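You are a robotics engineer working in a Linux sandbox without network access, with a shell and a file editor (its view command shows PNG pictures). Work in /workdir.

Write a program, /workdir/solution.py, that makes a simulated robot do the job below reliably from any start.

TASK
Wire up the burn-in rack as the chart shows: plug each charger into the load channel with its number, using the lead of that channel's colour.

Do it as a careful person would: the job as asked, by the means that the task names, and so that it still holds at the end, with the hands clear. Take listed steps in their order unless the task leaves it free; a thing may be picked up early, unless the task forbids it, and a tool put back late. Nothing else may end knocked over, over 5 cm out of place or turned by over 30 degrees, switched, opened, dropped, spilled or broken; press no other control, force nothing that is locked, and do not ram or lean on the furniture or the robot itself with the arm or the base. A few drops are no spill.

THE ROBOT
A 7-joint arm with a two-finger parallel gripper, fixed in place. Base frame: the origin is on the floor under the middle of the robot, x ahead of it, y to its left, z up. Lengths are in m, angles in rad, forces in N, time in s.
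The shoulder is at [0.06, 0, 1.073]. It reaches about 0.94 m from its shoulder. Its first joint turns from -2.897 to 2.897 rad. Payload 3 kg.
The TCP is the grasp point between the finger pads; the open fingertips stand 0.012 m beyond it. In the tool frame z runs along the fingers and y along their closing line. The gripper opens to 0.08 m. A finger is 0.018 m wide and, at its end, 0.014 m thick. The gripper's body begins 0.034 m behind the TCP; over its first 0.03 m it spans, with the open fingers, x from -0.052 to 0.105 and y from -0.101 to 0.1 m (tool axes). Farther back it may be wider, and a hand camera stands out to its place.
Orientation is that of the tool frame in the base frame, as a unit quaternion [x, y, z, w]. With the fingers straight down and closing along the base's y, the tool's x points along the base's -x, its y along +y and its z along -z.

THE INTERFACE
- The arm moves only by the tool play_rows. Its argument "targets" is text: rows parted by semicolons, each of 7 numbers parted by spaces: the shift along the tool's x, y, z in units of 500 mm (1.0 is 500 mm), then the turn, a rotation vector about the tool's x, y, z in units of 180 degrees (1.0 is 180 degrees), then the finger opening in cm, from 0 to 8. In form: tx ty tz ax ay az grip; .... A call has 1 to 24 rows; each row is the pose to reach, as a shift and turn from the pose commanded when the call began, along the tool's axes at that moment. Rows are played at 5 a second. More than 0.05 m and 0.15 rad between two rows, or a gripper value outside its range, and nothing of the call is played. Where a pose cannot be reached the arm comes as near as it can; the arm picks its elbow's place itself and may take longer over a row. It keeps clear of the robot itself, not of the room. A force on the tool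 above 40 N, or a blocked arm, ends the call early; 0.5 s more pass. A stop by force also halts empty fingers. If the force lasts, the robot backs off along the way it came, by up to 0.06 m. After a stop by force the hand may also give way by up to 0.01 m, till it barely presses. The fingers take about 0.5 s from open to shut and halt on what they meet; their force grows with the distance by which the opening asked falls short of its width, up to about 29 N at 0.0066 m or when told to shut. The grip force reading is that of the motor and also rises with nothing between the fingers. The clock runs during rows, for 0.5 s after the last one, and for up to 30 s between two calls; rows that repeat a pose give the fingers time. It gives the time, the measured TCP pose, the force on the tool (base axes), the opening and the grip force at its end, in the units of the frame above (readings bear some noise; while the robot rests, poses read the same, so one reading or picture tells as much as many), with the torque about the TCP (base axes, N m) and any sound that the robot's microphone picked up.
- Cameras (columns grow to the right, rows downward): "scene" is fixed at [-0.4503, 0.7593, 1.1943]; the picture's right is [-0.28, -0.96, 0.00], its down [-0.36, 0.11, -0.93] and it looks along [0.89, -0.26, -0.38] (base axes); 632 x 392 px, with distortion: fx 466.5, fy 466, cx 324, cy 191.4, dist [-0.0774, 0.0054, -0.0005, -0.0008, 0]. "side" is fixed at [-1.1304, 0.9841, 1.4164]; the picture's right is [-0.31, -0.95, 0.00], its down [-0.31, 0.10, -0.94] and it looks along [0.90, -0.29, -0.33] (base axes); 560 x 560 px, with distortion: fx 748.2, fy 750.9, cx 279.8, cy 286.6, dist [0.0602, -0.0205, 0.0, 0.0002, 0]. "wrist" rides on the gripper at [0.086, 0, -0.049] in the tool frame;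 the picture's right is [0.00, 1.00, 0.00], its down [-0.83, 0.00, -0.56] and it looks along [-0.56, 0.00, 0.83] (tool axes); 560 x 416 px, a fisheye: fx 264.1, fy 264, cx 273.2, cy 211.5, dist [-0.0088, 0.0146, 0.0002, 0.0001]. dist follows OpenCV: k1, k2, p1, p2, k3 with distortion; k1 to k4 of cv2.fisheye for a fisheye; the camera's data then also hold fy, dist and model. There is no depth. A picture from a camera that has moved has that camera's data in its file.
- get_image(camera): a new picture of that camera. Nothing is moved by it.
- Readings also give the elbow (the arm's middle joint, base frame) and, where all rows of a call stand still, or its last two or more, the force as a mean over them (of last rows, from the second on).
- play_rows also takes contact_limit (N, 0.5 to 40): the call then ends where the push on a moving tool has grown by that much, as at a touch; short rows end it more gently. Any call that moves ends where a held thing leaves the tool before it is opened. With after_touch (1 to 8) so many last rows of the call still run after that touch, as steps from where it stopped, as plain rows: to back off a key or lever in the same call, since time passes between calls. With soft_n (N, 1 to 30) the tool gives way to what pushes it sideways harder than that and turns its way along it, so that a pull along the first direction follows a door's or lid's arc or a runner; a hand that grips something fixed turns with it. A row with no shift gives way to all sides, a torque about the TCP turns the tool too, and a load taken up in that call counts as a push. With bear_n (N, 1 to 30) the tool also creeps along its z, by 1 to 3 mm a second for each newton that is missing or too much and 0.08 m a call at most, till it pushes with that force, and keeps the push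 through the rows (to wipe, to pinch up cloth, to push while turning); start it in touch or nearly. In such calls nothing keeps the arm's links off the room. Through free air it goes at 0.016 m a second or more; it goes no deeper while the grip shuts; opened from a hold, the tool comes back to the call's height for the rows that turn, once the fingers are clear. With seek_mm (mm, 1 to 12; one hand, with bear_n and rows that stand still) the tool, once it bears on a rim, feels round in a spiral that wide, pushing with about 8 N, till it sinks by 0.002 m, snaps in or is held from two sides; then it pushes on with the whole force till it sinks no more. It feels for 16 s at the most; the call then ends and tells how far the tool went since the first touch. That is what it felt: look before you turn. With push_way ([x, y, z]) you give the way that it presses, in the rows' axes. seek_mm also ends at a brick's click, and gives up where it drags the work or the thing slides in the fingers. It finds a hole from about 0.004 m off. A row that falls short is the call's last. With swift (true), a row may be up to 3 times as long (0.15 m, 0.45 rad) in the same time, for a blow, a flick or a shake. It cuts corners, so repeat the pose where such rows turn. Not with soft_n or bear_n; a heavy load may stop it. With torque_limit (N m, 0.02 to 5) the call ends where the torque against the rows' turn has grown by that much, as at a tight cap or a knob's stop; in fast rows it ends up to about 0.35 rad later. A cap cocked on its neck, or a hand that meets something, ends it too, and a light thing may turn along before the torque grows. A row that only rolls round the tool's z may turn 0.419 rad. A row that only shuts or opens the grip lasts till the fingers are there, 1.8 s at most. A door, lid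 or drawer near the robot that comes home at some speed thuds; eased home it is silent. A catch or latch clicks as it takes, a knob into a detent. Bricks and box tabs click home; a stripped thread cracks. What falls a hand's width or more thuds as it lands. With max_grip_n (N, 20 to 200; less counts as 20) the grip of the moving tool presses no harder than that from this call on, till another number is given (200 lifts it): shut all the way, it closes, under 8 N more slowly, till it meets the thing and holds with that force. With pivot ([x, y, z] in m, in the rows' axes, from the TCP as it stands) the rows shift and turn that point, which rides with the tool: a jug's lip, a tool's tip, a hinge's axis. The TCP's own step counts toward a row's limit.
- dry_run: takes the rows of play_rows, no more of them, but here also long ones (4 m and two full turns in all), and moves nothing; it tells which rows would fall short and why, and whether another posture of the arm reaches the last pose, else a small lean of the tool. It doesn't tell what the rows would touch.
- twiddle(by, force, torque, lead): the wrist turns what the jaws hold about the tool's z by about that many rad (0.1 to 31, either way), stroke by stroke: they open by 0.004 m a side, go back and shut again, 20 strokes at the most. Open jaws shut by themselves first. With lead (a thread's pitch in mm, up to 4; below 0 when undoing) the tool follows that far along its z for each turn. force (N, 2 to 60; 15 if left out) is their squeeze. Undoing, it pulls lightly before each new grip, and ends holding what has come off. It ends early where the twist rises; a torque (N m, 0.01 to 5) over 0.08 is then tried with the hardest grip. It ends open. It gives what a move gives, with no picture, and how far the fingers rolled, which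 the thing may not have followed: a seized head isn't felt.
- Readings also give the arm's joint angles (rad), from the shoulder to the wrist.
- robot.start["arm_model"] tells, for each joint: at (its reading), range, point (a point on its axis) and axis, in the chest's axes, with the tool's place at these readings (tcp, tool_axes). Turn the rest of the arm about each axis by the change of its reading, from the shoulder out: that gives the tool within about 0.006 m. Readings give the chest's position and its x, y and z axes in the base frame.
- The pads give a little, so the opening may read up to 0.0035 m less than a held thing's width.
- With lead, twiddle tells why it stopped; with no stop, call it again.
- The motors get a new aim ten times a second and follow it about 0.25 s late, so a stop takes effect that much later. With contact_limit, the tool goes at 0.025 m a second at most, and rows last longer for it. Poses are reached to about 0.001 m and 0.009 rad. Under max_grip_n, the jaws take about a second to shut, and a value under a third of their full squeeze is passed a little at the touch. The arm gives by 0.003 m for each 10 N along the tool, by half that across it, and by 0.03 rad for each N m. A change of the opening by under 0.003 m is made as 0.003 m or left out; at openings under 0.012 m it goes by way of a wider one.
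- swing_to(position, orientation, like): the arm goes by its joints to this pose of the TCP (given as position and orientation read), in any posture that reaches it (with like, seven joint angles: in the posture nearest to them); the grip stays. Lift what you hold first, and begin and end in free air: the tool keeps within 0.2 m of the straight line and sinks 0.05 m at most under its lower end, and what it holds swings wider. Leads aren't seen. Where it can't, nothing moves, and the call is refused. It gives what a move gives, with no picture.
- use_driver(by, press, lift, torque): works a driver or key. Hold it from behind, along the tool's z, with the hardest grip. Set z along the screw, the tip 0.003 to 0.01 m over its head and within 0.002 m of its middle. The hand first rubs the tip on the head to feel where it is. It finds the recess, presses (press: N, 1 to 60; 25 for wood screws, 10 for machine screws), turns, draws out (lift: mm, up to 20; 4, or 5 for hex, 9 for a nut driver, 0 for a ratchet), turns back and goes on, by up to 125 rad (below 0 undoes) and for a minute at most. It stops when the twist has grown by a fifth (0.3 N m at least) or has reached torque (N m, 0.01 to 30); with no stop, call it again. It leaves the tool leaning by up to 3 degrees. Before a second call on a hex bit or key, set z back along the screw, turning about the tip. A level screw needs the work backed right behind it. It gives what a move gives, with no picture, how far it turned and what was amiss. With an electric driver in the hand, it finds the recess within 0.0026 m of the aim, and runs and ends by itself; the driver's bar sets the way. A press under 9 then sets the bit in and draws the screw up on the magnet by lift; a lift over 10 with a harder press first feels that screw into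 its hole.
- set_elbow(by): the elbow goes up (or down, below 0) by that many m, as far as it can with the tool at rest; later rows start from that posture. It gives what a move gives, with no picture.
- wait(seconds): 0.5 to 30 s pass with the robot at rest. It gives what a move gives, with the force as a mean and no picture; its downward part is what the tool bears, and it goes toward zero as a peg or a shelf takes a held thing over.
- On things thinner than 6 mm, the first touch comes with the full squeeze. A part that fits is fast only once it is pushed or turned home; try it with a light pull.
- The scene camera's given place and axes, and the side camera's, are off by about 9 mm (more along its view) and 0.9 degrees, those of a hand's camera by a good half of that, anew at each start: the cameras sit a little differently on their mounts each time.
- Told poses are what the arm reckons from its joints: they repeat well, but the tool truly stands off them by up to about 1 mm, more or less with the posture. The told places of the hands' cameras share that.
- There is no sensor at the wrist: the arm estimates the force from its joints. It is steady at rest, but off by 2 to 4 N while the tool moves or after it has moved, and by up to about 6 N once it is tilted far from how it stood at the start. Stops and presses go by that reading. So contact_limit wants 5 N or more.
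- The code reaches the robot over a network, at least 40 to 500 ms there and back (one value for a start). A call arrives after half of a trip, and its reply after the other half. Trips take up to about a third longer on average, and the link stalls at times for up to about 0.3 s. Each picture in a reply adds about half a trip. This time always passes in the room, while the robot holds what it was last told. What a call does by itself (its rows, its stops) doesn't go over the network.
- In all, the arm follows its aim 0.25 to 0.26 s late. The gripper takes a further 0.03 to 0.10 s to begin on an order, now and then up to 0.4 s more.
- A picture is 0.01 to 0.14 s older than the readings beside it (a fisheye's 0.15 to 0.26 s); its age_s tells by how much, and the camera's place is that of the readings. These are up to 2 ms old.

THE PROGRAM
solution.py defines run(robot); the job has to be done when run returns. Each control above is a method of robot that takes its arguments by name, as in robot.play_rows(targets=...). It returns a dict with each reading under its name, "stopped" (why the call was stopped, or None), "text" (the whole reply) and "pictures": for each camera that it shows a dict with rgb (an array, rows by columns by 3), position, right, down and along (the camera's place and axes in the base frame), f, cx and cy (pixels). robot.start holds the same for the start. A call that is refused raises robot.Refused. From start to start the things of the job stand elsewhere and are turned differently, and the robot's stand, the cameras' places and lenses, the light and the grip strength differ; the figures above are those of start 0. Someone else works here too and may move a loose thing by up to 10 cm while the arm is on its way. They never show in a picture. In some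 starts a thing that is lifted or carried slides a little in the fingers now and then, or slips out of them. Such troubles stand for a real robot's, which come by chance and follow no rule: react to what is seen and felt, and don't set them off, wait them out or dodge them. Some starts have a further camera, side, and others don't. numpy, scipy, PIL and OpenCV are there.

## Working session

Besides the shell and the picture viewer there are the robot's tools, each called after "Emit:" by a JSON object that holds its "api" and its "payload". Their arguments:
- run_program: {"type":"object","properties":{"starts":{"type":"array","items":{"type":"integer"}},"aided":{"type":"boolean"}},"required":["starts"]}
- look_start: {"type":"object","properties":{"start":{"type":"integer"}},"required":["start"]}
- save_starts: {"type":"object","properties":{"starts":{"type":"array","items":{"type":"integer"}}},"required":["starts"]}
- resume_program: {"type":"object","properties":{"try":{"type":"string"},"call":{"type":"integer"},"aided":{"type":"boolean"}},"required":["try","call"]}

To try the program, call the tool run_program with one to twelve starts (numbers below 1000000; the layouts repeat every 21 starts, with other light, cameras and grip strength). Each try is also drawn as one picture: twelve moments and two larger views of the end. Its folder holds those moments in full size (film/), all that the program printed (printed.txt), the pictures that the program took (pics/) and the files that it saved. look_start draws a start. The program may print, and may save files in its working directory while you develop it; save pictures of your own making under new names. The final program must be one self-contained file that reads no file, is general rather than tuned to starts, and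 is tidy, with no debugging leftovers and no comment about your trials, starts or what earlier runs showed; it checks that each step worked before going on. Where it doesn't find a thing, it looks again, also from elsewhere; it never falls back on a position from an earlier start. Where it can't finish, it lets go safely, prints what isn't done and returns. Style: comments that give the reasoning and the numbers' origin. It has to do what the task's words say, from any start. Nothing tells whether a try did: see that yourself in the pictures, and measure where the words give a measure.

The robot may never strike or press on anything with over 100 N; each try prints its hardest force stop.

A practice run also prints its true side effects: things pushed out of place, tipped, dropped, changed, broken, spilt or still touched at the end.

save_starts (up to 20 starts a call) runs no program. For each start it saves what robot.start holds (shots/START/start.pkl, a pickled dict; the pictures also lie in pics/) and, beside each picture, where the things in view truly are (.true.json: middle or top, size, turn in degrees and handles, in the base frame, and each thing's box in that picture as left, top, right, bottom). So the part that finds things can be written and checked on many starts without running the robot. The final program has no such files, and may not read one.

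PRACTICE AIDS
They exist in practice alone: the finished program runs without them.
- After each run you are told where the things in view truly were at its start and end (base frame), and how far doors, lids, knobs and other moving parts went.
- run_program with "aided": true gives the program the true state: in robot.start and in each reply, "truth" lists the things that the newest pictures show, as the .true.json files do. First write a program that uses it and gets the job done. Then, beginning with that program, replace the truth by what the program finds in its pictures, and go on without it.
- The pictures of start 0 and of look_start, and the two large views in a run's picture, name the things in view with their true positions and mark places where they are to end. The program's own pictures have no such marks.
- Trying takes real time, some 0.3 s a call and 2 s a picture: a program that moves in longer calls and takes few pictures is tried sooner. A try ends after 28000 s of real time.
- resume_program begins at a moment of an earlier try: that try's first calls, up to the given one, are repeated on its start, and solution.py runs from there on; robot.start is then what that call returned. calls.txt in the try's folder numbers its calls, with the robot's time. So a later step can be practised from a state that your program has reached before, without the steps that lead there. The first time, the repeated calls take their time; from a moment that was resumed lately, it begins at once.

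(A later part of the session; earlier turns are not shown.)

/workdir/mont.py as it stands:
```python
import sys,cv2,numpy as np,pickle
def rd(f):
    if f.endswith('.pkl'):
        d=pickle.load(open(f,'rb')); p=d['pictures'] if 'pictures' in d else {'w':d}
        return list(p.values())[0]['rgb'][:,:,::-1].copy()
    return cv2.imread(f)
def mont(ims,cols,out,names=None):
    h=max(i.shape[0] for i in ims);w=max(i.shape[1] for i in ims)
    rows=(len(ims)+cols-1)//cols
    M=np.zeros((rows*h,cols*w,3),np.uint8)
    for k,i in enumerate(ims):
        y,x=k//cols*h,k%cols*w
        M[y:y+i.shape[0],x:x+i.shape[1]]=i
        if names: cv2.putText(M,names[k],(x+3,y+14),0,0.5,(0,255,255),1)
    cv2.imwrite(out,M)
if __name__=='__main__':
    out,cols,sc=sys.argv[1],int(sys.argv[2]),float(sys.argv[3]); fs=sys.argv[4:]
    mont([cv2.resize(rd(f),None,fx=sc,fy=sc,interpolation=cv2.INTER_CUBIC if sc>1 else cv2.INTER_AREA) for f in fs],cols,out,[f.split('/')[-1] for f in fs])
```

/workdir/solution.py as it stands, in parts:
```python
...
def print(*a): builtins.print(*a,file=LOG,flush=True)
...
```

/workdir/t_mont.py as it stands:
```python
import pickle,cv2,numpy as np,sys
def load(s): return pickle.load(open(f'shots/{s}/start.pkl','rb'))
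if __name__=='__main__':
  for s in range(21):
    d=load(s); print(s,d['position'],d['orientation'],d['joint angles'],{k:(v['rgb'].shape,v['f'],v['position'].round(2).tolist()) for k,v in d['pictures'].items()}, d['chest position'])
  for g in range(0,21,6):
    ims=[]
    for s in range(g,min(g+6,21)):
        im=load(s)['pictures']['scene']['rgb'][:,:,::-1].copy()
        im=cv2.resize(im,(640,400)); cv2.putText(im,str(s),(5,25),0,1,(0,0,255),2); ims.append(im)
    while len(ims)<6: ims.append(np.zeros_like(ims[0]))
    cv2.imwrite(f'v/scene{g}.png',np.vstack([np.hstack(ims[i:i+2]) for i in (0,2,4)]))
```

View /workdir/v/a.png

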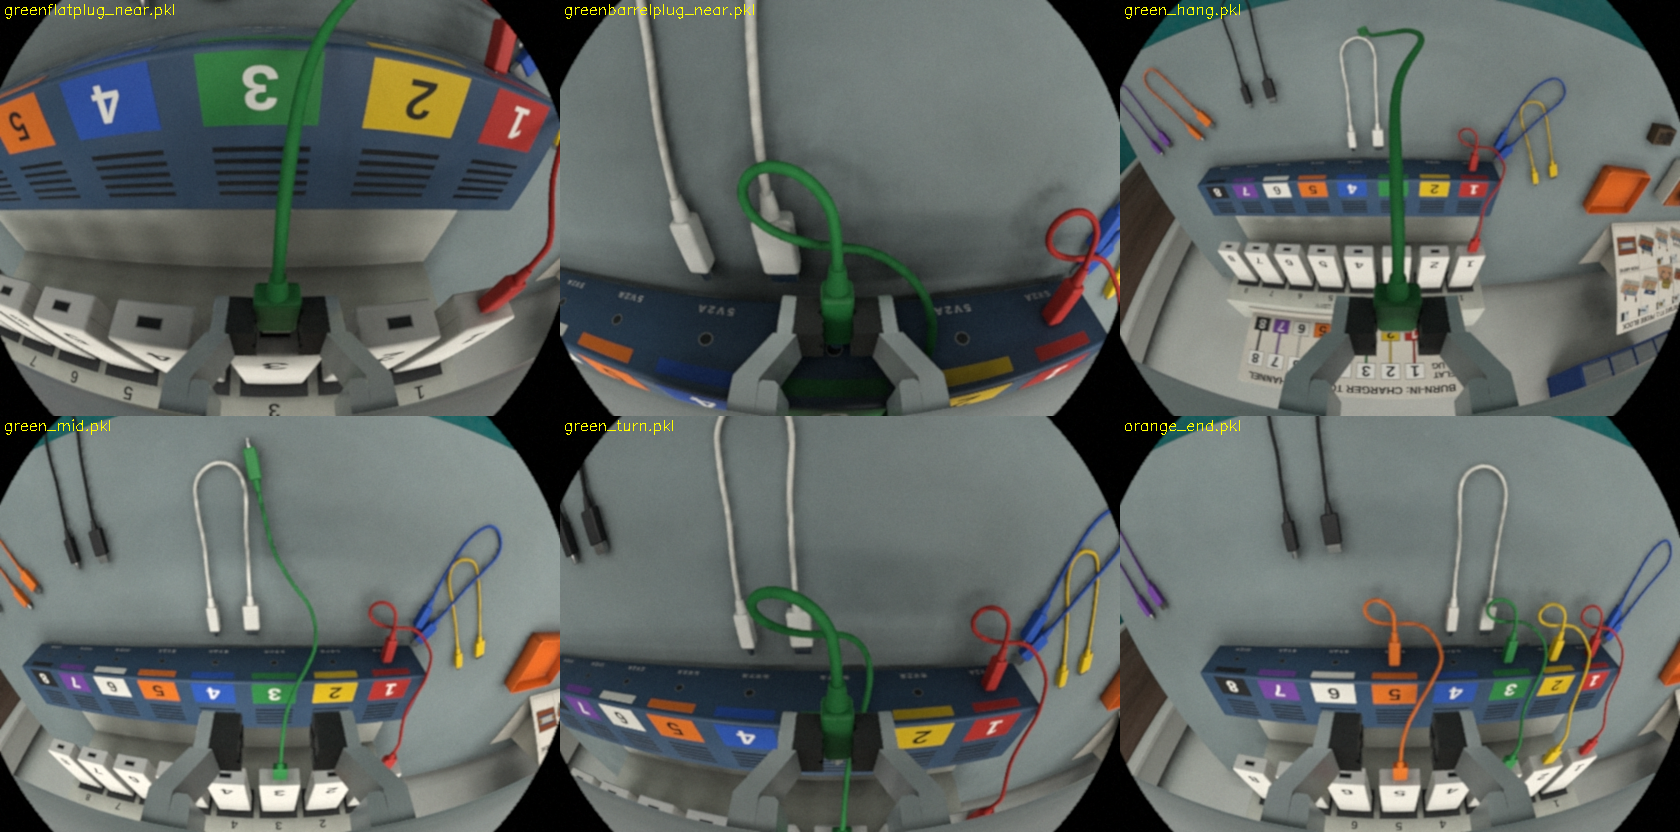

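```bash
mkdir -p /workdir/src && cd /workdir && cat > src/a_head.py <<'EOF'
"""Wire the burn-in rack: for each channel, its lead's flat plug goes into the charger and its barrel
plug into the load bank.

Planning is done in the bank's frame: the origin is on the table under the middle of the bank's front
face, u runs to the right (channel 1 to 8), n into the rack and h up. A heading is measured from n,
anticlockwise. Lengths are in m, angles in rad.
"""
import itertools

import cv2
import numpy as np
from scipy import ndimage
from scipy.optimize import least_squares
from scipy.spatial.transform import Rotation

UP = np.array([0.0, 0.0, 1.0])
AHEAD = np.array([0.0, 1.0, 0.0])

# The chart's colours, channel 1 first, and how they look to the cameras.
COLOURS = ("red", "yellow", "green", "blue", "orange", "white", "purple", "black")
LABEL_RGB = np.array([(175, 45, 45), (215, 180, 35), (50, 140, 65), (45, 80, 185),
                      (215, 105, 35), (215, 215, 210), (115, 60, 165), (45, 47, 52)], float)
BANK_RGB = np.array((55.0, 80.0, 115.0))

# The rack's dimensions, triangulated from hand-camera pictures. The table's height and the chargers'
# place behind the bank only start the search: the survey measures both.
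TABLE_Z = 0.74
PITCH = 0.062
CHANNEL_U = (np.arange(8) - 3.5) * PITCH
BANK_HALF, BANK_DEPTH, BANK_TOP = 0.252, 0.07, 0.06
LABEL_HALF, LABEL_N, STRIP_H = 0.0223, (0.0026, 0.0326), (0.046, 0.055)
SOCKET_H, SOCKET_RADIUS = 0.031, 0.0025
PORT_N, PORT_H, PORT_HALF = 0.1057, 0.1112, (0.0067, 0.0027)


class Trouble(Exception):
    """A step didn't work; the caller lets go and looks again."""


def wrap(angle):
    return (angle + np.pi) % (2 * np.pi) - np.pi


def level(heading):
    """The level unit vector with this heading."""
    return np.array([-np.sin(heading), np.cos(heading), 0.0])


def tool_axes(heading, tilt=0.0):
    """The tool's axes (columns) for a plug with this heading. The camera is then over the cord, and a
    positive tilt points the fingers forward, which brings the wrist nearer to the shoulder."""
    ahead = level(heading)
    down = np.array([-ahead, np.cross(UP, ahead), -UP]).T
    return down @ Rotation.from_rotvec([0, -tilt, 0]).as_matrix()


class Frame:
    """A level frame whose second axis has the given yaw in the parent frame."""

    def __init__(self, x, y, z, yaw):
        self.origin, self.yaw = np.array([x, y, z], float), yaw
        s, c = np.sin(yaw), np.cos(yaw)
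        self.axes = np.array([[s, c, 0], [-c, s, 0], [0, 0, 1]])

    def out(self, points):
        return np.asarray(points) @ self.axes.T + self.origin

    def into(self, points):
        return (np.asarray(points) - self.origin) @ self.axes


BASE = Frame(0, 0, 0, np.pi / 2)


def box_corners(low, high):
    return np.array(list(itertools.product(*zip(low, high))), float)


EOF
cat > src/b_view.py <<'EOF'
# ---------------------------------------------------------------- pictures

class View:
    """One picture, with its camera placed in a chosen frame."""

    # The hand camera's nominal place and axes (rows: right, down, along) in the tool frame.
    MOUNT_AT = np.array([0.086, 0.0, -0.049])

    def __init__(self, picture, tool=None, opening=0.08):
        self.picture, self.opening = picture, opening
        self.rgb = picture["rgb"]
        self.told_axes = np.array([picture["right"], picture["down"], picture["along"]], float)
        self.told_at = np.array(picture["position"], float)
        self.mount_axes = tool
        self.place(BASE, np.zeros(6))
        self.clear = self.clear_pixels()

    def place(self, frame, mount):
        """Put the camera into a frame; mount is its true shift and turn from the told pose."""
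        self.at = frame.into(self.told_at + mount[:3] @ self.told_axes)
        self.axes = Rotation.from_rotvec(mount[3:]).as_matrix().T @ self.told_axes @ frame.axes
        return self

    def project(self, points):
        """Pixels of points; those that the lens doesn't cover land far outside the picture."""
        p, k = self.picture, self.picture["dist"]
        x, y, z = np.moveaxis((np.asarray(points) - self.at) @ self.axes.T, -1, 0)
        if p["model"] == "fisheye":
            r = np.maximum(np.hypot(x, y), 1e-9)
            t = np.arctan2(r, z)
            t2 = t * t
            scale = np.where(t < 1.5, t * (1 + t2 * (k[0] + t2 * (k[1] + t2 * (k[2] + t2 * k[3])))), 9) / r
        else:
            z = np.maximum(z, 1e-3)
            r2 = (x * x + y * y) / z ** 2
            scale = np.where(r2 < 1.2, 1 + r2 * (k[0] + r2 * k[1]), 9) / z
        return np.stack([p["cx"] + p["f"] * scale * x, p["cy"] + p["fy"] * scale * y], -1)

    def tool_pose(self):
        """The TCP and the tool's axes in the base frame. The camera's told pose has finer digits than
        the plain readings."""
        axes = self.told_axes.T @ self.mount_axes
        return self.told_at - axes @ self.MOUNT_AT, axes

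    def clear_pixels(self):
        """Where the picture shows the room, not the hand or the fisheye's black corners."""
        clear = np.ones(self.rgb.shape[:2], np.uint8)
        if self.mount_axes is None:
            return clear
        p = self.picture
        rows, cols = np.indices(clear.shape)
        clear[np.hypot(cols - p["cx"], rows - p["cy"]) > 1.04 * p["f"]] = 0
        tcp, axes = self.tool_pose()
        y = self.opening / 2
        parts = [box_corners((-0.012, y - 0.002, -0.016), (0.012, y + 0.017, 0.015)),
                 np.r_[box_corners((-0.012, y, -0.016), (0.013, y + 0.018, -0.008)),
                       box_corners((-0.012, y + 0.006, -0.036), (0.016, y + 0.034, -0.030))]]
        for part, side in itertools.product(parts, (1, -1)):
            outline = self.project(tcp + part * (1, side, 1) @ axes.T).astype(np.int32)
            cv2.fillConvexPoly(clear, cv2.convexHull(outline), 0)
        palm = np.array([(0.032, y, -0.032) for y in np.linspace(-0.11, 0.11, 15)])
        edge = self.project(tcp + palm @ axes.T)
        cv2.fillPoly(clear, [np.r_[edge, [(2000, 2000), (-2000, 2000)]].astype(np.int32)], 0)
        return clear

    def sample(self, points, image=None):
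        """The picture's colours at a two-dimensional array of points, and which of them are in view."""
        q = self.project(points).astype(np.float32)
        return (cv2.remap(self.rgb if image is None else image, q, None, cv2.INTER_LINEAR),
                cv2.remap(self.clear, q, None, cv2.INTER_NEAREST) > 0)


def plane(us, ns, hs):
    """A grid of points; one of the three coordinates is a single number."""
    return np.squeeze(np.stack(np.meshgrid(us, ns, hs), -1))


def chroma(rgb):
    """Two colour ratios and the brightness, as logarithms: shade then changes the last alone."""
    r, g, b = np.moveaxis(np.log(np.asarray(rgb, np.float32) + 12), -1, 0)
    return np.stack([r - g, b - (r + g) / 2, (r + g + b) / 3], -1)


def likeness(features, rgb):
    """0 to 1; the widths cover the cameras' colour casts and exposures."""
    return np.exp(-0.5 * (((features - chroma(rgb)) / np.float32([0.25, 0.3, 0.55])) ** 2).sum(-1))


# ---------------------------------------------------------------- finding the rack

def spot_bank(view):
    """Search a picture for the row of eight labels on navy. Gives a score (up to 8) and a rough frame."""
    cell = 0.005
    ticks = np.arange(-1.1, 1.1, cell)
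    rgb, seen = view.place(BASE, np.zeros(6)).sample(plane(ticks, ticks, TABLE_Z + BANK_TOP))
    features = chroma(rgb)
    labels = [cv2.blur(likeness(features, c) * seen, (4, 4)) for c in LABEL_RGB]
    navy = cv2.blur(likeness(features, BANK_RGB) * seen, (2, 2))
    yaws = np.radians(np.arange(0, 360, 1.5))
    right, ahead = np.c_[np.sin(yaws), -np.cos(yaws)], np.c_[np.cos(yaws), np.sin(yaws)]
    best = (0.0, None)
    for k in (0, 1, 2, 4, 6):  # the colours that stand out from a grey room seed the search
        seeds = np.argwhere(labels[k] > 0.35)[:, ::-1]
        if not len(seeds):
            continue
        seeds = seeds[::len(seeds) // 1500 + 1]

        def at(image, u, n):
            q = np.clip(np.rint(seeds[:, None] + (u * right + n * ahead) / cell).astype(int), 0, len(ticks) - 1)
            return image[q[..., 1], q[..., 0]]

        score = sum(at(labels[c], u, 0) * (0.4 + 0.3 * at(navy, u + PITCH / 2, 0.01) + 0.3 * at(navy, u, 0.032))
                    for c, u in enumerate(CHANNEL_U - CHANNEL_U[k]))
        i, j = np.unravel_index(score.argmax(), score.shape)
        if score[i, j] > best[0]:
            x, y = ticks[seeds[i]] - CHANNEL_U[k] * right[j] - np.mean(LABEL_N) * ahead[j]
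            best = (score[i, j], Frame(x, y, TABLE_Z, wrap(yaws[j])))
    return best


def rack_outlines():
    """Short pieces (two ends each) of the edges of the labels, strips, sockets and ports; with each,
    from how far it can be measured, and whether it is on a charger."""
    def quad(corners, count):
        corners = np.array(corners)
        return [(a + (b - a) * t, a + (b - a) * (t + 0.01)) for a, b in zip(corners, np.roll(corners, 1, 0))
                for t in np.linspace(0.2, 0.8, count)]

    ring = ((-1, 0), (1, 0), (1, 1), (-1, 1))
    pieces, ranges, on_charger = [], [], []
    for u in CHANNEL_U:
        label = quad([(u + s * LABEL_HALF, LABEL_N[i], BANK_TOP) for s, i in ring], 4)
        strip = quad([(u + s * LABEL_HALF, 0, STRIP_H[i]) for s, i in ring], 4)
        socket = [[(u + SOCKET_RADIUS * np.cos(b), 0, SOCKET_H + SOCKET_RADIUS * np.sin(b)) for b in (a, a + 0.01)]
                  for a in np.arange(8) * np.pi / 4]
        port = quad([(u + s * PORT_HALF[0], 0, PORT_H + (2 * i - 1) * PORT_HALF[1]) for s, i in ring], 3)
        for group, limit in ((label, 0.3), (strip, 0.25), (socket, 0.16), (port, 0.26)):
            pieces += group
            ranges += [limit] * len(group)
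            on_charger += [group is port] * len(group)
    return np.array(pieces), np.array(ranges), np.array(on_charger)


def find_edges(view, pieces, reach):
    """The strongest edge within reach (px) across each piece: found or not, its pixel and its normal."""
    start, end = np.moveaxis(view.project(pieces), 1, 0)
    normal = (end - start)[:, ::-1] * (-1, 1)
    normal /= np.linalg.norm(normal, axis=1)[:, None] + 1e-12
    steps = np.arange(-reach - 0.5, reach + 0.51, 0.25)
    line = (start[:, None] + normal[:, None] * steps[:, None]).astype(np.float32)
    profile = cv2.remap(cv2.GaussianBlur(view.rgb.astype(np.float32), (0, 0), 0.6), line, None, cv2.INTER_LINEAR)
    slope = np.linalg.norm(profile[:, 4:] - profile[:, :-4], axis=-1)
    peak = slope.argmax(1)
    found = (peak > 0) & (peak < slope.shape[1] - 1) & (slope.max(1) > 6)
    found &= cv2.remap(view.clear, line, None, cv2.INTER_NEAREST).all(1)
    weight = np.clip(slope - 0.7 * slope.max(1)[:, None], 0, None)
    offset = weight @ steps[2:-2] / (weight.sum(1) + 1e-9)
    return found, start + normal * offset[:, None], normal


def best_patch(match, seen, size, surround):
    """Where a box of this size (cells) best stands out in a match map, and by how much."""
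    outer = tuple(s + 2 * surround for s in size)
    inside, around = cv2.blur(match, size), cv2.blur(match, outer)
    share = np.prod(size) / np.prod(outer)
    score = (inside - around) / (1 - share) * (cv2.blur(seen.astype(np.float32), outer) > 0.97)
    return np.unravel_index(score.argmax(), score.shape), score.max()


class Rack:
    """The bank's frame, the chargers' frame within it, and the hand camera's true mount, all fitted
    together: views at several headings and tilts tell the mount's error from the rack's place."""

    def __init__(self, rough):
        self.start = np.r_[np.zeros(6), rough.origin, rough.yaw, 0, PORT_N, 0, np.pi / 2]
        self.adopt(self.start)

    def adopt(self, values):
        self.values, self.mount = values, values[:6]
        self.frame, self.chargers = Frame(*values[6:10]), Frame(*values[10:])

    def solve(self, views, sightings, noise):
        """sightings, per view: model points, on a charger or not, their pixels, the measured directions."""
        # One sigma: the mount as the robot's data give it, the rest loose.
        prior = np.r_[[0.004] * 3, [0.007] * 3, 0.05, 0.05, 0.01, 0.2, 0.02, 0.01, 0.005, 0.02]

        def misses(values):
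            self.adopt(values)
            out = [(values - self.start) / prior * noise]
            for view, (points, on_charger, pixels, normals) in zip(views, sightings):
                points = np.where(on_charger[:, None], self.chargers.out(points), points)
                out.append(((view.place(self.frame, self.mount).project(points) - pixels) * normals).sum(1))
            return np.concatenate(out)

        fit = least_squares(misses, self.values, loss="cauchy", f_scale=noise, x_scale=prior)
        return np.median(abs(misses(fit.x)))

    def middles(self, view, ports):
        """Sightings of the middles of the labels (and ports), searched for within 2 cm of the model."""
        view.place(self.frame, self.mount)
        points, on_charger, pixels = [], [], []
        for u, rgb in zip(CHANNEL_U, LABEL_RGB):
            middle = np.array([u, np.mean(LABEL_N), BANK_TOP])
            grid = middle + plane(np.arange(-45, 46), np.arange(-38, 39), 0) * 0.001
            image, seen = view.sample(grid)
            cell, score = best_patch(likeness(chroma(image), rgb), seen, (45, 31), 3)
            if score > 0.2:
                points, on_charger, pixels = points + [middle], on_charger + [False], pixels + [view.project(grid[cell])]
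            middle = np.array([u, 0, PORT_H])
            grid = self.chargers.out(middle + plane(np.arange(-50, 51), 0, np.arange(-20, 21)).swapaxes(0, 1) * 0.0005)
            image, seen = view.sample(grid)
            cell, score = best_patch(-chroma(image)[..., 2], seen, (27, 11), 4)
            if ports and score > 0.4:
                points, on_charger, pixels = points + [middle], on_charger + [True], pixels + [view.project(grid[cell])]
        twice = np.repeat(np.arange(len(points)), 2)
        return (np.reshape(points, (-1, 3))[twice], np.array(on_charger, bool)[twice],
                np.reshape(pixels, (-1, 2))[twice], np.tile(np.eye(2), (len(points), 1)))

    def fit(self, views):
        """Middles first, then edges. True if the model sits on the pictures."""
        for ports in (False, True, True):
            self.solve(views, [self.middles(view, ports) for view in views], 2.0)
        pieces, ranges, on_charger = rack_outlines()
        for reach in (3, 2, 1.5, 1.5):
            placed = np.where(on_charger[:, None, None], self.chargers.out(pieces), pieces)
            sightings = []
            for view in views:
                found, pixels, normals = find_edges(view, placed, reach)
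                found &= np.linalg.norm(placed[:, 0] - view.at, axis=1) < ranges
                sightings.append((pieces[found, 0], on_charger[found], pixels[found], normals[found]))
            self.miss = self.solve(views, sightings, 0.5)
        self.count = sum(s[1].sum() for s in sightings)
        return self.miss < 0.35 and self.count > 100


EOF
cat > src/d_arm.py <<'EOF'
# ---------------------------------------------------------------- the arm

class Arm:
    """Moves and pictures in the bank's frame."""

    def __init__(self, robot):
        self.robot, self.reading = robot, robot.start
        self.frame, self.mount = BASE, np.zeros(6)
        self.grip = 0.08
        self.heard = ""
        model = robot.start["arm_model"]
        self.shoulder = np.array(robot.start["chest position"]) + model["point"][0]
        self.wrist_range = model["range"][6]
        self.precise = None
        # The camera's pitch in the tool frame follows from any one picture with its reading.
        picture = robot.start["pictures"]["wrist"]
        along = np.array(picture["along"]) @ Rotation.from_quat(robot.start["orientation"]).as_matrix()
        s, c = -along[0], along[2]
        self.mount_axes = np.array([[0, 1, 0], [-c, 0, -s], [-s, 0, c]]) / np.array([[1], [np.hypot(s, c)], [np.hypot(s, c)]])

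    def base_pose(self):
        if self.precise is not None:
            return self.precise
        return np.array(self.reading["position"]), Rotation.from_quat(self.reading["orientation"]).as_matrix()

    @property
    def at(self):
        return self.frame.into(self.base_pose()[0])

    @property
    def axes(self):
        return self.frame.axes.T @ self.base_pose()[1]

    @property
    def tilt(self):
        return np.arctan2(self.axes[2, 0], -self.axes[2, 2])

    @property
    def heading(self):
        """With as many full turns as the last joint's reading shows."""
        across = self.axes[:, 1]
        near = self.azimuth(self.at) - self.reading["joint angles"][6]
        return near + wrap(np.arctan2(-across[1], -across[0]) - near)

    @property
    def width(self):
        return self.reading["grip_width"]

    def azimuth(self, at):
        """The heading from the shoulder to a point. The last joint reads about azimuth less heading."""
        u, n, _ = at - self.frame.into(self.shoulder)
        return np.arctan2(-u, n)

    def heading_range(self, at, margin=0.3):
        return self.azimuth(at) - self.wrist_range[1] + margin, self.azimuth(at) - self.wrist_range[0] - margin

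    def unwound(self, at, heading):
        """The heading with the number of full turns that suits the last joint."""
        middle = np.mean(self.heading_range(at))
        return middle + wrap(heading - middle)

    def stretch(self, at, heading, tilt):
        """How far the wrist's centre would be from the shoulder; 0.719 is the arm's whole length. That
        centre lies 0.2068 behind the TCP and 0.088 off the tool's axis (from the arm's model)."""
        axis = tool_axes(heading, tilt)[:, 2]
        span = self.frame.into(self.shoulder) - (np.asarray(at) - 0.2068 * axis)
        along = span @ axis
        return np.hypot(np.linalg.norm(span - along * axis) - 0.088, along)

    def play(self, poses, **options):
        """Play (place, axes, opening) rows. They are reckoned from the measured pose, so playing the
        same pose again takes out what is left of an error."""
        at, axes = self.at, self.axes
        rows = [np.r_[(p - at) @ axes / 0.5, Rotation.from_matrix(axes.T @ r).as_rotvec() / np.pi, grip * 100]
                for p, r, grip in poses]
        self.reading = self.robot.play_rows(targets=";".join(" ".join("%.5f" % v for v in row) for row in rows),
                                            **options)
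        self.precise = None
        self.heard += " ".join(line for line in self.reading["text"].split("\n") if line.startswith("heard"))
        return not self.reading["stopped"]

    def move(self, *stations, step=0.04, hold=0, grip=None, **options):
        """Go through (place, heading, tilt) stations in straight lines. False if it was stopped."""
        self.grip = self.grip if grip is None else grip
        last, poses = np.r_[self.at, self.heading, self.tilt], []
        for at, heading, tilt in stations:
            goal = np.r_[at, heading, tilt]
            count = int(max(np.linalg.norm((goal - last)[:3]) / step, np.linalg.norm((goal - last)[3:]) / 0.125)) + 1
            poses += [(p[:3], tool_axes(*p[3:]), self.grip) for p in np.linspace(last, goal, count + 1)[1:]]
            last = goal
        poses += poses[-1:] * hold
        return all(self.play(poses[i:i + 24], **options) for i in range(0, len(poses), 24))

    def shift(self, by, rows=1, hold=0, grip=None, **options):
        """Move by a vector without turning."""
        self.grip = self.grip if grip is None else grip
        return self.play([(self.at + np.asarray(by) * min(i / rows, 1), self.axes, self.grip)
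                          for i in range(1, rows + hold + 1)], **options)

    def look(self):
        picture = self.robot.get_image(camera="wrist")["pictures"]["wrist"]
        view = View(picture, self.mount_axes, self.width).place(self.frame, self.mount)
        self.precise = view.tool_pose()
        return view

    def view_from(self, at, heading=0.0, tilt=0.0):
        """A picture from there, or from as near to there as the arm reaches. It is taken at rest, since
        the hand camera's pictures are up to 0.26 s old."""
        at = np.array(at, float)
        inward = (self.frame.into(self.shoulder) - at) * (1, 1, 0)
        while self.stretch(at, heading, tilt) > 0.69:
            at += 0.01 * inward / np.linalg.norm(inward)
        heading = np.clip(self.unwound(at, heading), *self.heading_range(at))
        self.move((at, heading, tilt), hold=2)
        return self.look()


EOF
cat > src/e_survey.py <<'EOF'
# ---------------------------------------------------------------- the survey

# Place, heading and tilt of the survey's pictures. The turned ones show the camera's sideways error,
# the tilted ones its error in height; the hand stays at least 4 cm off the rack in all of them.
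SURVEY = (((-0.2, -0.08, 0.18), 0.0, 0.1), ((-0.08, -0.07, 0.16), 0.9, 0.0), ((0.0, -0.1, 0.2), 0.0, -0.35),
          ((0.0, -0.02, 0.16), 0.0, 0.5), ((0.0, -0.08, 0.09), 0.0, 0.0), ((0.08, -0.07, 0.16), -0.9, 0.0),
          ((0.2, -0.08, 0.18), 0.0, 0.0))
OVERVIEW = (0.0, -0.15, 0.31)


def approach_bank(arm, rough):
    """Look down at where the bank is thought to be, till the hand camera agrees. Gives its frame or None."""
    for _ in range(3):
        arm.frame = rough
        score, found = spot_bank(arm.view_from(OVERVIEW))
        if score < 1.5:
            return None
        if np.linalg.norm(found.origin - rough.origin) < 0.05 and abs(wrap(found.yaw - rough.yaw)) < 0.2:
            return found
        rough = found
    return None


def bank_guesses(arm):
    """Rough frames of the bank: from the start's pictures, then from a sweep of the hand round the robot."""
    spots = [spot_bank(View(picture)) for picture in arm.robot.start["pictures"].values()]
    yield from (frame for score, frame in sorted(spots, key=lambda spot: -spot[0]) if score > 1.0)
    for yaw in (0.8, 0.0, -0.8, -1.6, 1.6):
        arm.frame = Frame(0, 0, TABLE_Z, yaw)
        score, frame = spot_bank(arm.view_from((0, 0.42, 0.4), 0.0, 0.35))
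        if score > 1.0:
            yield frame


def survey(arm):
    """Find the rack and measure it. Afterwards the arm works in the bank's frame."""
    for guess in bank_guesses(arm):
        rough = approach_bank(arm, guess)
        if rough is None:
            continue
        arm.frame, rack = rough, Rack(rough)
        views = [arm.view_from(*station) for station in SURVEY]
        if rack.fit(views):
            arm.frame, arm.mount = rack.frame, rack.mount
            return rack
        arm.move((OVERVIEW, 0, 0))
    raise Trouble("the rack wasn't found")


EOF
cat > src/z_dev.py <<'EOF'
import pickle, builtins, time
LOG = open('log.txt', 'w')
def log(*a):
    builtins.print(*[np.round(x, 4).tolist() if isinstance(x, np.ndarray) else round(float(x), 4) if isinstance(x, (float, np.floating)) else x for x in a], file=LOG, flush=True)
_look = Arm.look
COUNT = [0]
def look(self):
    r = self.robot.get_image(camera="wrist")
    view = View(r["pictures"]["wrist"], self.mount_axes, self.width).place(self.frame, self.mount)
    self.precise = view.tool_pose()
    pic = dict(view.picture); pic['rgb'] = cv2.imencode('.png', pic['rgb'])[1]
    pickle.dump(dict(picture=pic, mount_axes=self.mount_axes, width=self.width, frame=(*self.frame.origin, self.frame.yaw), mount=self.mount, truth=r.get('truth'), at=self.at, time=self.reading['time']), open('w%03d.pkl' % COUNT[0], 'wb'))
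    view.index = COUNT[0]; view.truth = r.get('truth')
    COUNT[0] += 1
    return view
Arm.look = look
EOF
cat > src/x_survey.py <<'EOF'
def run(robot):
    arm = Arm(robot)
    t=time.time()
    rack = survey(arm)
    log(rack.values, rack.miss, rack.count, time.time()-t, arm.reading['time'])
    print(np.round(rack.values,4).tolist(), round(rack.miss,2), rack.count)
    for u in (0.33,0.11,-0.11,-0.33):
        arm.view_from((u,-0.1,0.17)); log(arm.at, arm.heading, arm.reading['joint angles'])
    arm.grip=0.03
    for u in (-0.3,-0.15,0,0.15,0.3):
        arm.view_from((u,-0.08,0.085)); log(arm.at, arm.heading, arm.reading['joint angles'])
EOF
cat src/a_head.py src/b_view.py src/d_arm.py src/e_survey.py src/z_dev.py src/x_survey.py > solution.py
cat > dev.py <<'EOF'
import numpy as np, cv2, pickle, glob, os, sys, time
os.chdir('/workdir')
for f in sorted(glob.glob('src/[a-w]_*.py')): exec(compile(open(f).read(), f, 'exec'))
from mont import mont
def loadv(f, frame=None, mount=None):
    d = pickle.load(open(f, 'rb')); p = d['picture']; p['rgb'] = cv2.imdecode(p['rgb'], 1)
    v = View(p, d['mount_axes'], d['width']); v.frame = frame or Frame(*d['frame']); v.mount = d['mount'] if mount is None else mount
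    v.place(v.frame, v.mount); v.truth = d['truth']; v.meta = d; v.name = f; v.index=int(f[-7:-4]); return v
def log(*a): print(*[np.round(x, 4).tolist() if isinstance(x, np.ndarray) else round(float(x), 4) if isinstance(x, (float, np.floating)) else x for x in a])
EOF
python3 - <<'EOF'
exec(open('dev.py').read())
from t_mont import load
class R: pass
r=R(); r.start=load(0); a=Arm(r); print(a.mount_axes, a.heading, a.tilt, a.at)
P=[pickle.load(open('runs/003_start0/e%02d.pkl'%i,'rb'))['pictures']['wrist'] for i in range(11)]
V=[View(p,a.mount_axes,0.08) for p in P]
s,f=spot_bank(V[0]); print(s,f.origin,f.yaw)
t=time.time();rk=Rack(f); print(rk.fit(V[2:]),rk.values.round(4),rk.miss,rk.count,time.time()-t)
ims=[]
for v in [V[2],View(pickle.load(open('runs/009_start0/green_mid.pkl','rb'))['pictures']['wrist'],a.mount_axes,0.026),View(pickle.load(open('runs/009_start0/green_turn.pkl','rb'))['pictures']['wrist'],a.mount_axes,0.010),View(load(3)['pictures']['wrist'],a.mount_axes,0.08)]:
    im=v.rgb[:,:,::-1].copy(); c,_=cv2.findContours(v.clear,cv2.RETR_LIST,cv2.CHAIN_APPROX_NONE); cv2.drawContours(im,c,-1,(255,0,255),1); ims.append(im)
mont(ims,2,'v/a.png')
for s in range(21):
    r.start=load(s); print(np.degrees(np.arcsin(-Arm(r).mount_axes[2,0])).round(3),end=' ')
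EOF
```

```text
[[ 0.          1.          0.        ]
 [-0.82662354  0.         -0.5627553 ]
 [-0.5627553   0.          0.82662354]] -1.5667963361281814 -0.001999991333381733 [0.3942 0.1174 1.0567]
3.7167041 [0.43534478 0.54821644 0.74      ] 0.8115781021773634
False [-1.7000e-03 -2.0000e-04  8.0000e-04  2.4000e-03  1.3000e-03  2.1000e-03
  4.2300e-01  5.5100e-01  7.4070e-01  7.8570e-01  0.0000e+00  1.0570e-01
  0.0000e+00  1.5708e+00] 0.19872514269339847 0 0.5070042610168457
34.247 34.143 34.291 34.208 34.191 34.205 34.254 34.192 34.221 34.229 34.237 34.295 34.192 34.286 34.275 34.278 34.151 34.151 34.186 34.27 34.278 
```

View /workdir/v/a.png

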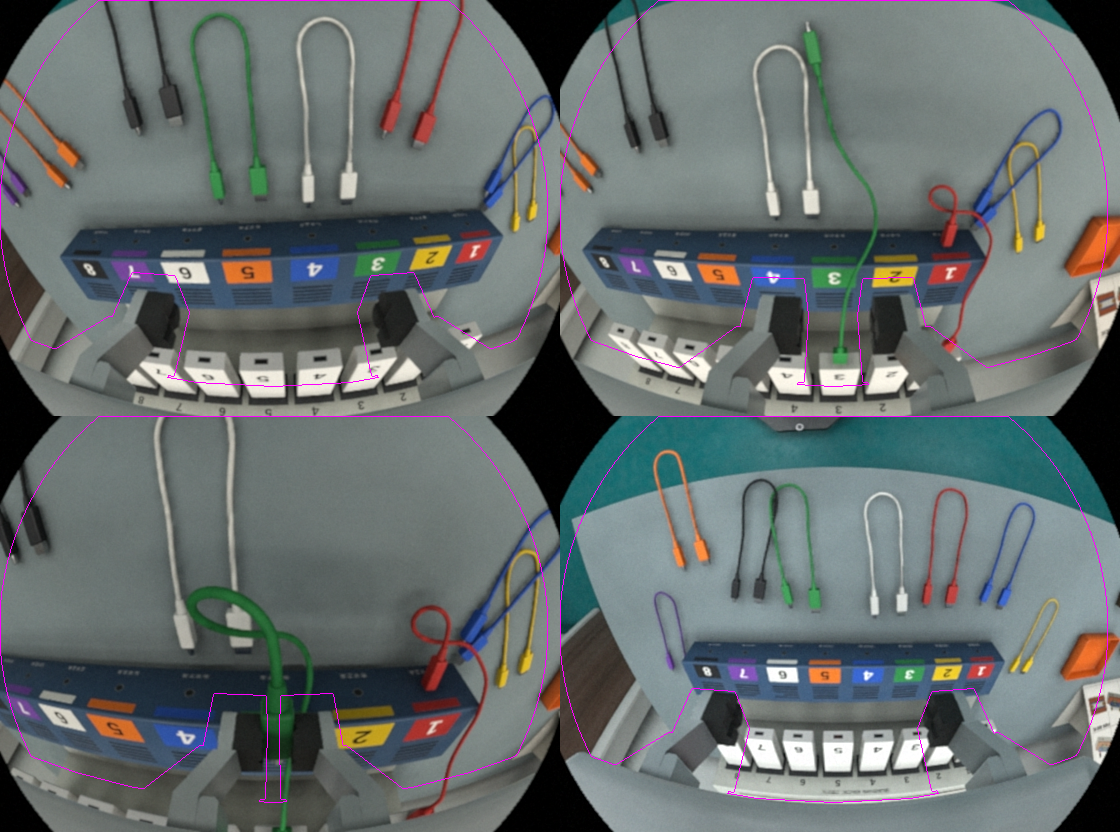

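```bash
cd /workdir && python3 - <<'EOF'
exec(open('dev.py').read())
from t_mont import load
class R: pass
r=R(); r.start=load(0); a=Arm(r)
P=[pickle.load(open('runs/003_start0/e%02d.pkl'%i,'rb'))['pictures']['wrist'] for i in range(11)]
V=[View(p,a.mount_axes,0.08) for p in P]
s,f=spot_bank(V[0]); rk=Rack(f); rk.fit(V[2:])
v=V[2]
for u in CHANNEL_U:
    middle = np.array([u, 0, PORT_H])
    grid = rk.chargers.out(middle + plane(np.arange(-50, 51), 0, np.arange(-20, 21)).swapaxes(0, 1) * 0.0005)
    image, seen = v.sample(grid); print(grid.shape,v.project(grid[20,50]),seen.mean(),best_patch(-chroma(image)[..., 2], seen, (27, 11), 4))
EOF
```

```text
(41, 101, 3) [461.49253087 331.60210275] 0.48297512678097076 ((np.int64(19), np.int64(29)), np.float64(0.38402996633363806))
(41, 101, 3) [419.89686027 342.39652942] 0.0 ((np.int64(0), np.int64(0)), np.float64(0.0))
(41, 101, 3) [370.28189443 351.94857793] 0.4143926587780729 ((np.int64(0), np.int64(100)), np.float64(0.16857826191446057))
(41, 101, 3) [314.13839532 358.59652507] 1.0 ((np.int64(20), np.int64(38)), np.float64(0.8028664666673412))
(41, 101, 3) [255.41471812 360.9758993 ] 1.0 ((np.int64(20), np.int64(39)), np.float64(0.8282522986764493))
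(41, 101, 3) [199.26426951 358.92182932] 0.9997585124366095 ((np.int64(20), np.int64(39)), np.float64(0.76980568792509))
(41, 101, 3) [149.6141304  353.53326603] 0.0 ((np.int64(0), np.int64(0)), np.float64(-0.0))
(41, 101, 3) [107.94377743 346.34624814] 0.0 ((np.int64(0), np.int64(0)), np.float64(0.0))
```

```bash
cd /workdir && python3 - <<'EOF'
exec(open('dev.py').read())
from t_mont import load
class R: pass
r=R(); r.start=load(0); a=Arm(r)
P=[pickle.load(open('runs/003_start0/e%02d.pkl'%i,'rb'))['pictures']['wrist'] for i in range(11)]
V=[View(p,a.mount_axes,0.08) for p in P]
s,f=spot_bank(V[0]); rk=Rack(f)
for ports in (False,True,True):
    S=[rk.middles(v,ports) for v in V[2:]]
    print([(len(s[0]),s[1].sum()) for s in S]); print(rk.solve(V[2:],S,2.0), rk.values.round(4))
p,r,o=rack_outlines(); print(o.sum(),o.shape)
EOF
```

```text
[(14, np.int64(0)), (14, np.int64(0)), (8, np.int64(0)), (0, np.int64(0)), (0, np.int64(0)), (0, np.int64(0)), (0, np.int64(0)), (8, np.int64(0)), (14, np.int64(0))]
0.1935268925654725 [-1.0000e-04 -1.0000e-04  2.0000e-04  6.0000e-04 -1.0000e-04  2.2000e-03
  4.2240e-01  5.5230e-01  7.4130e-01  7.8620e-01  0.0000e+00  1.0570e-01
  0.0000e+00  1.5708e+00]
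[(20, np.int64(6)), (26, np.int64(12)), (8, np.int64(0)), (0, np.int64(0)), (0, np.int64(0)), (0, np.int64(0)), (0, np.int64(0)), (10, np.int64(0)), (22, np.int64(10))]
0.08756153532408462 [-1.0000e-04 -1.0000e-04  2.0000e-04  5.0000e-04  4.0000e-04  2.4000e-03
  4.2220e-01  5.5230e-01  7.4140e-01  7.8540e-01 -5.8000e-03  1.0480e-01
  8.0000e-04  1.5712e+00]
[(22, np.int64(8)), (24, np.int64(12)), (8, np.int64(0)), (0, np.int64(0)), (0, np.int64(0)), (0, np.int64(0)), (0, np.int64(0)), (10, np.int64(0)), (24, np.int64(10))]
0.09849488037079368 [-1.0000e-04 -1.0000e-04  2.0000e-04  5.0000e-04  5.0000e-04  2.5000e-03
  4.2210e-01  5.5230e-01  7.4150e-01  7.8520e-01 -5.9000e-03  1.0450e-01
  8.0000e-04  1.5733e+00]
96 (416,)
```

```bash
cd /workdir && python3 - <<'EOF'
import re
p='src/b_view.py'; s=open(p).read()
s=s.replace('''    # The hand camera's nominal place and axes (rows: right, down, along) in the tool frame.
    MOUNT_AT = np.array([0.086, 0.0, -0.049])

    def __init__(self, picture, tool=None, opening=0.08):
        self.picture, self.opening = picture, opening
''','''    # The hand camera's told place and axes (rows: right, down, along) in the tool frame.
    MOUNT_AT = np.array([0.086, 0.0, -0.049])
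    MOUNT_AXES = np.array([[0, 1, 0], [-0.8269, 0, -0.5623], [-0.5623, 0, 0.8269]])

    def __init__(self, picture, opening=None, mount=np.zeros(6)):
        """opening is the fingers', for a picture of the hand camera."""
        self.picture, self.opening = picture, opening
''')
s=s.replace('''        self.mount_axes = tool
        self.place(BASE, np.zeros(6))
''','''        self.place(BASE, mount)
''')
s=s.replace("axes = self.told_axes.T @ self.mount_axes","axes = Rotation.from_matrix(self.told_axes.T @ self.MOUNT_AXES).as_matrix()")
s=s.replace("if self.mount_axes is None:","if self.opening is None:")
s=s.replace("box_corners((-0.012, y - 0.002, -0.016), (0.012, y + 0.017, 0.015))","box_corners((-0.011, y - 0.001, -0.016), (0.010, y + 0.016, 0.0135))")
s=s.replace("box_corners((-0.012, y, -0.016), (0.013, y + 0.018, -0.008))","box_corners((-0.011, y, -0.016), (0.011, y + 0.017, -0.008))")
s=s.replace("(port, 0.26)","(port, 0.3)")
open(p,'w').write(s)
p='src/d_arm.py'; s=open(p).read()
i=s.index("        # The camera's pitch"); j=s.index("    def base_pose")
s=s[:i]+"\n"+s[j:]
s=s.replace("View(picture, self.mount_axes, self.width)","View(picture, self.width, self.mount)")
open(p,'w').write(s)
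p='src/z_dev.py'; s=open(p).read()
s=s.replace('self.mount_axes, self.width)','self.width, self.mount)').replace("mount_axes=self.mount_axes, ","")
open(p,'w').write(s)
p='dev.py'; s=open(p).read()
s=s.replace("View(p, d['mount_axes'], d['width'])","View(p, d['width'], d['mount'] if mount is None else mount)")
open(p,'w').write(s)
p='src/e_survey.py'; s=open(p).read()
i=s.index("SURVEY = "); j=s.index("OVERVIEW =")
s=s[:i]+'''SURVEY = (((-0.2, -0.08, 0.18), 0.0, 0.1), ((-0.13, 0.02, 0.15), 0.0, 0.45), ((-0.08, -0.06, 0.15), 0.9, 0.0),
          ((0.0, -0.08, 0.2), 0.0, -0.3), ((0.0, -0.06, 0.08), 0.0, 0.0), ((0.08, -0.06, 0.15), -0.9, 0.0),
          ((0.13, 0.02, 0.15), 0.0, 0.45), ((0.2, -0.08, 0.18), 0.0, 0.0))
'''+s[j:]
open(p,'w').write(s)
EOF
cat src/a_head.py src/b_view.py src/d_arm.py src/e_survey.py src/z_dev.py src/x_survey.py > solution.py
```

```text
(no output)
```

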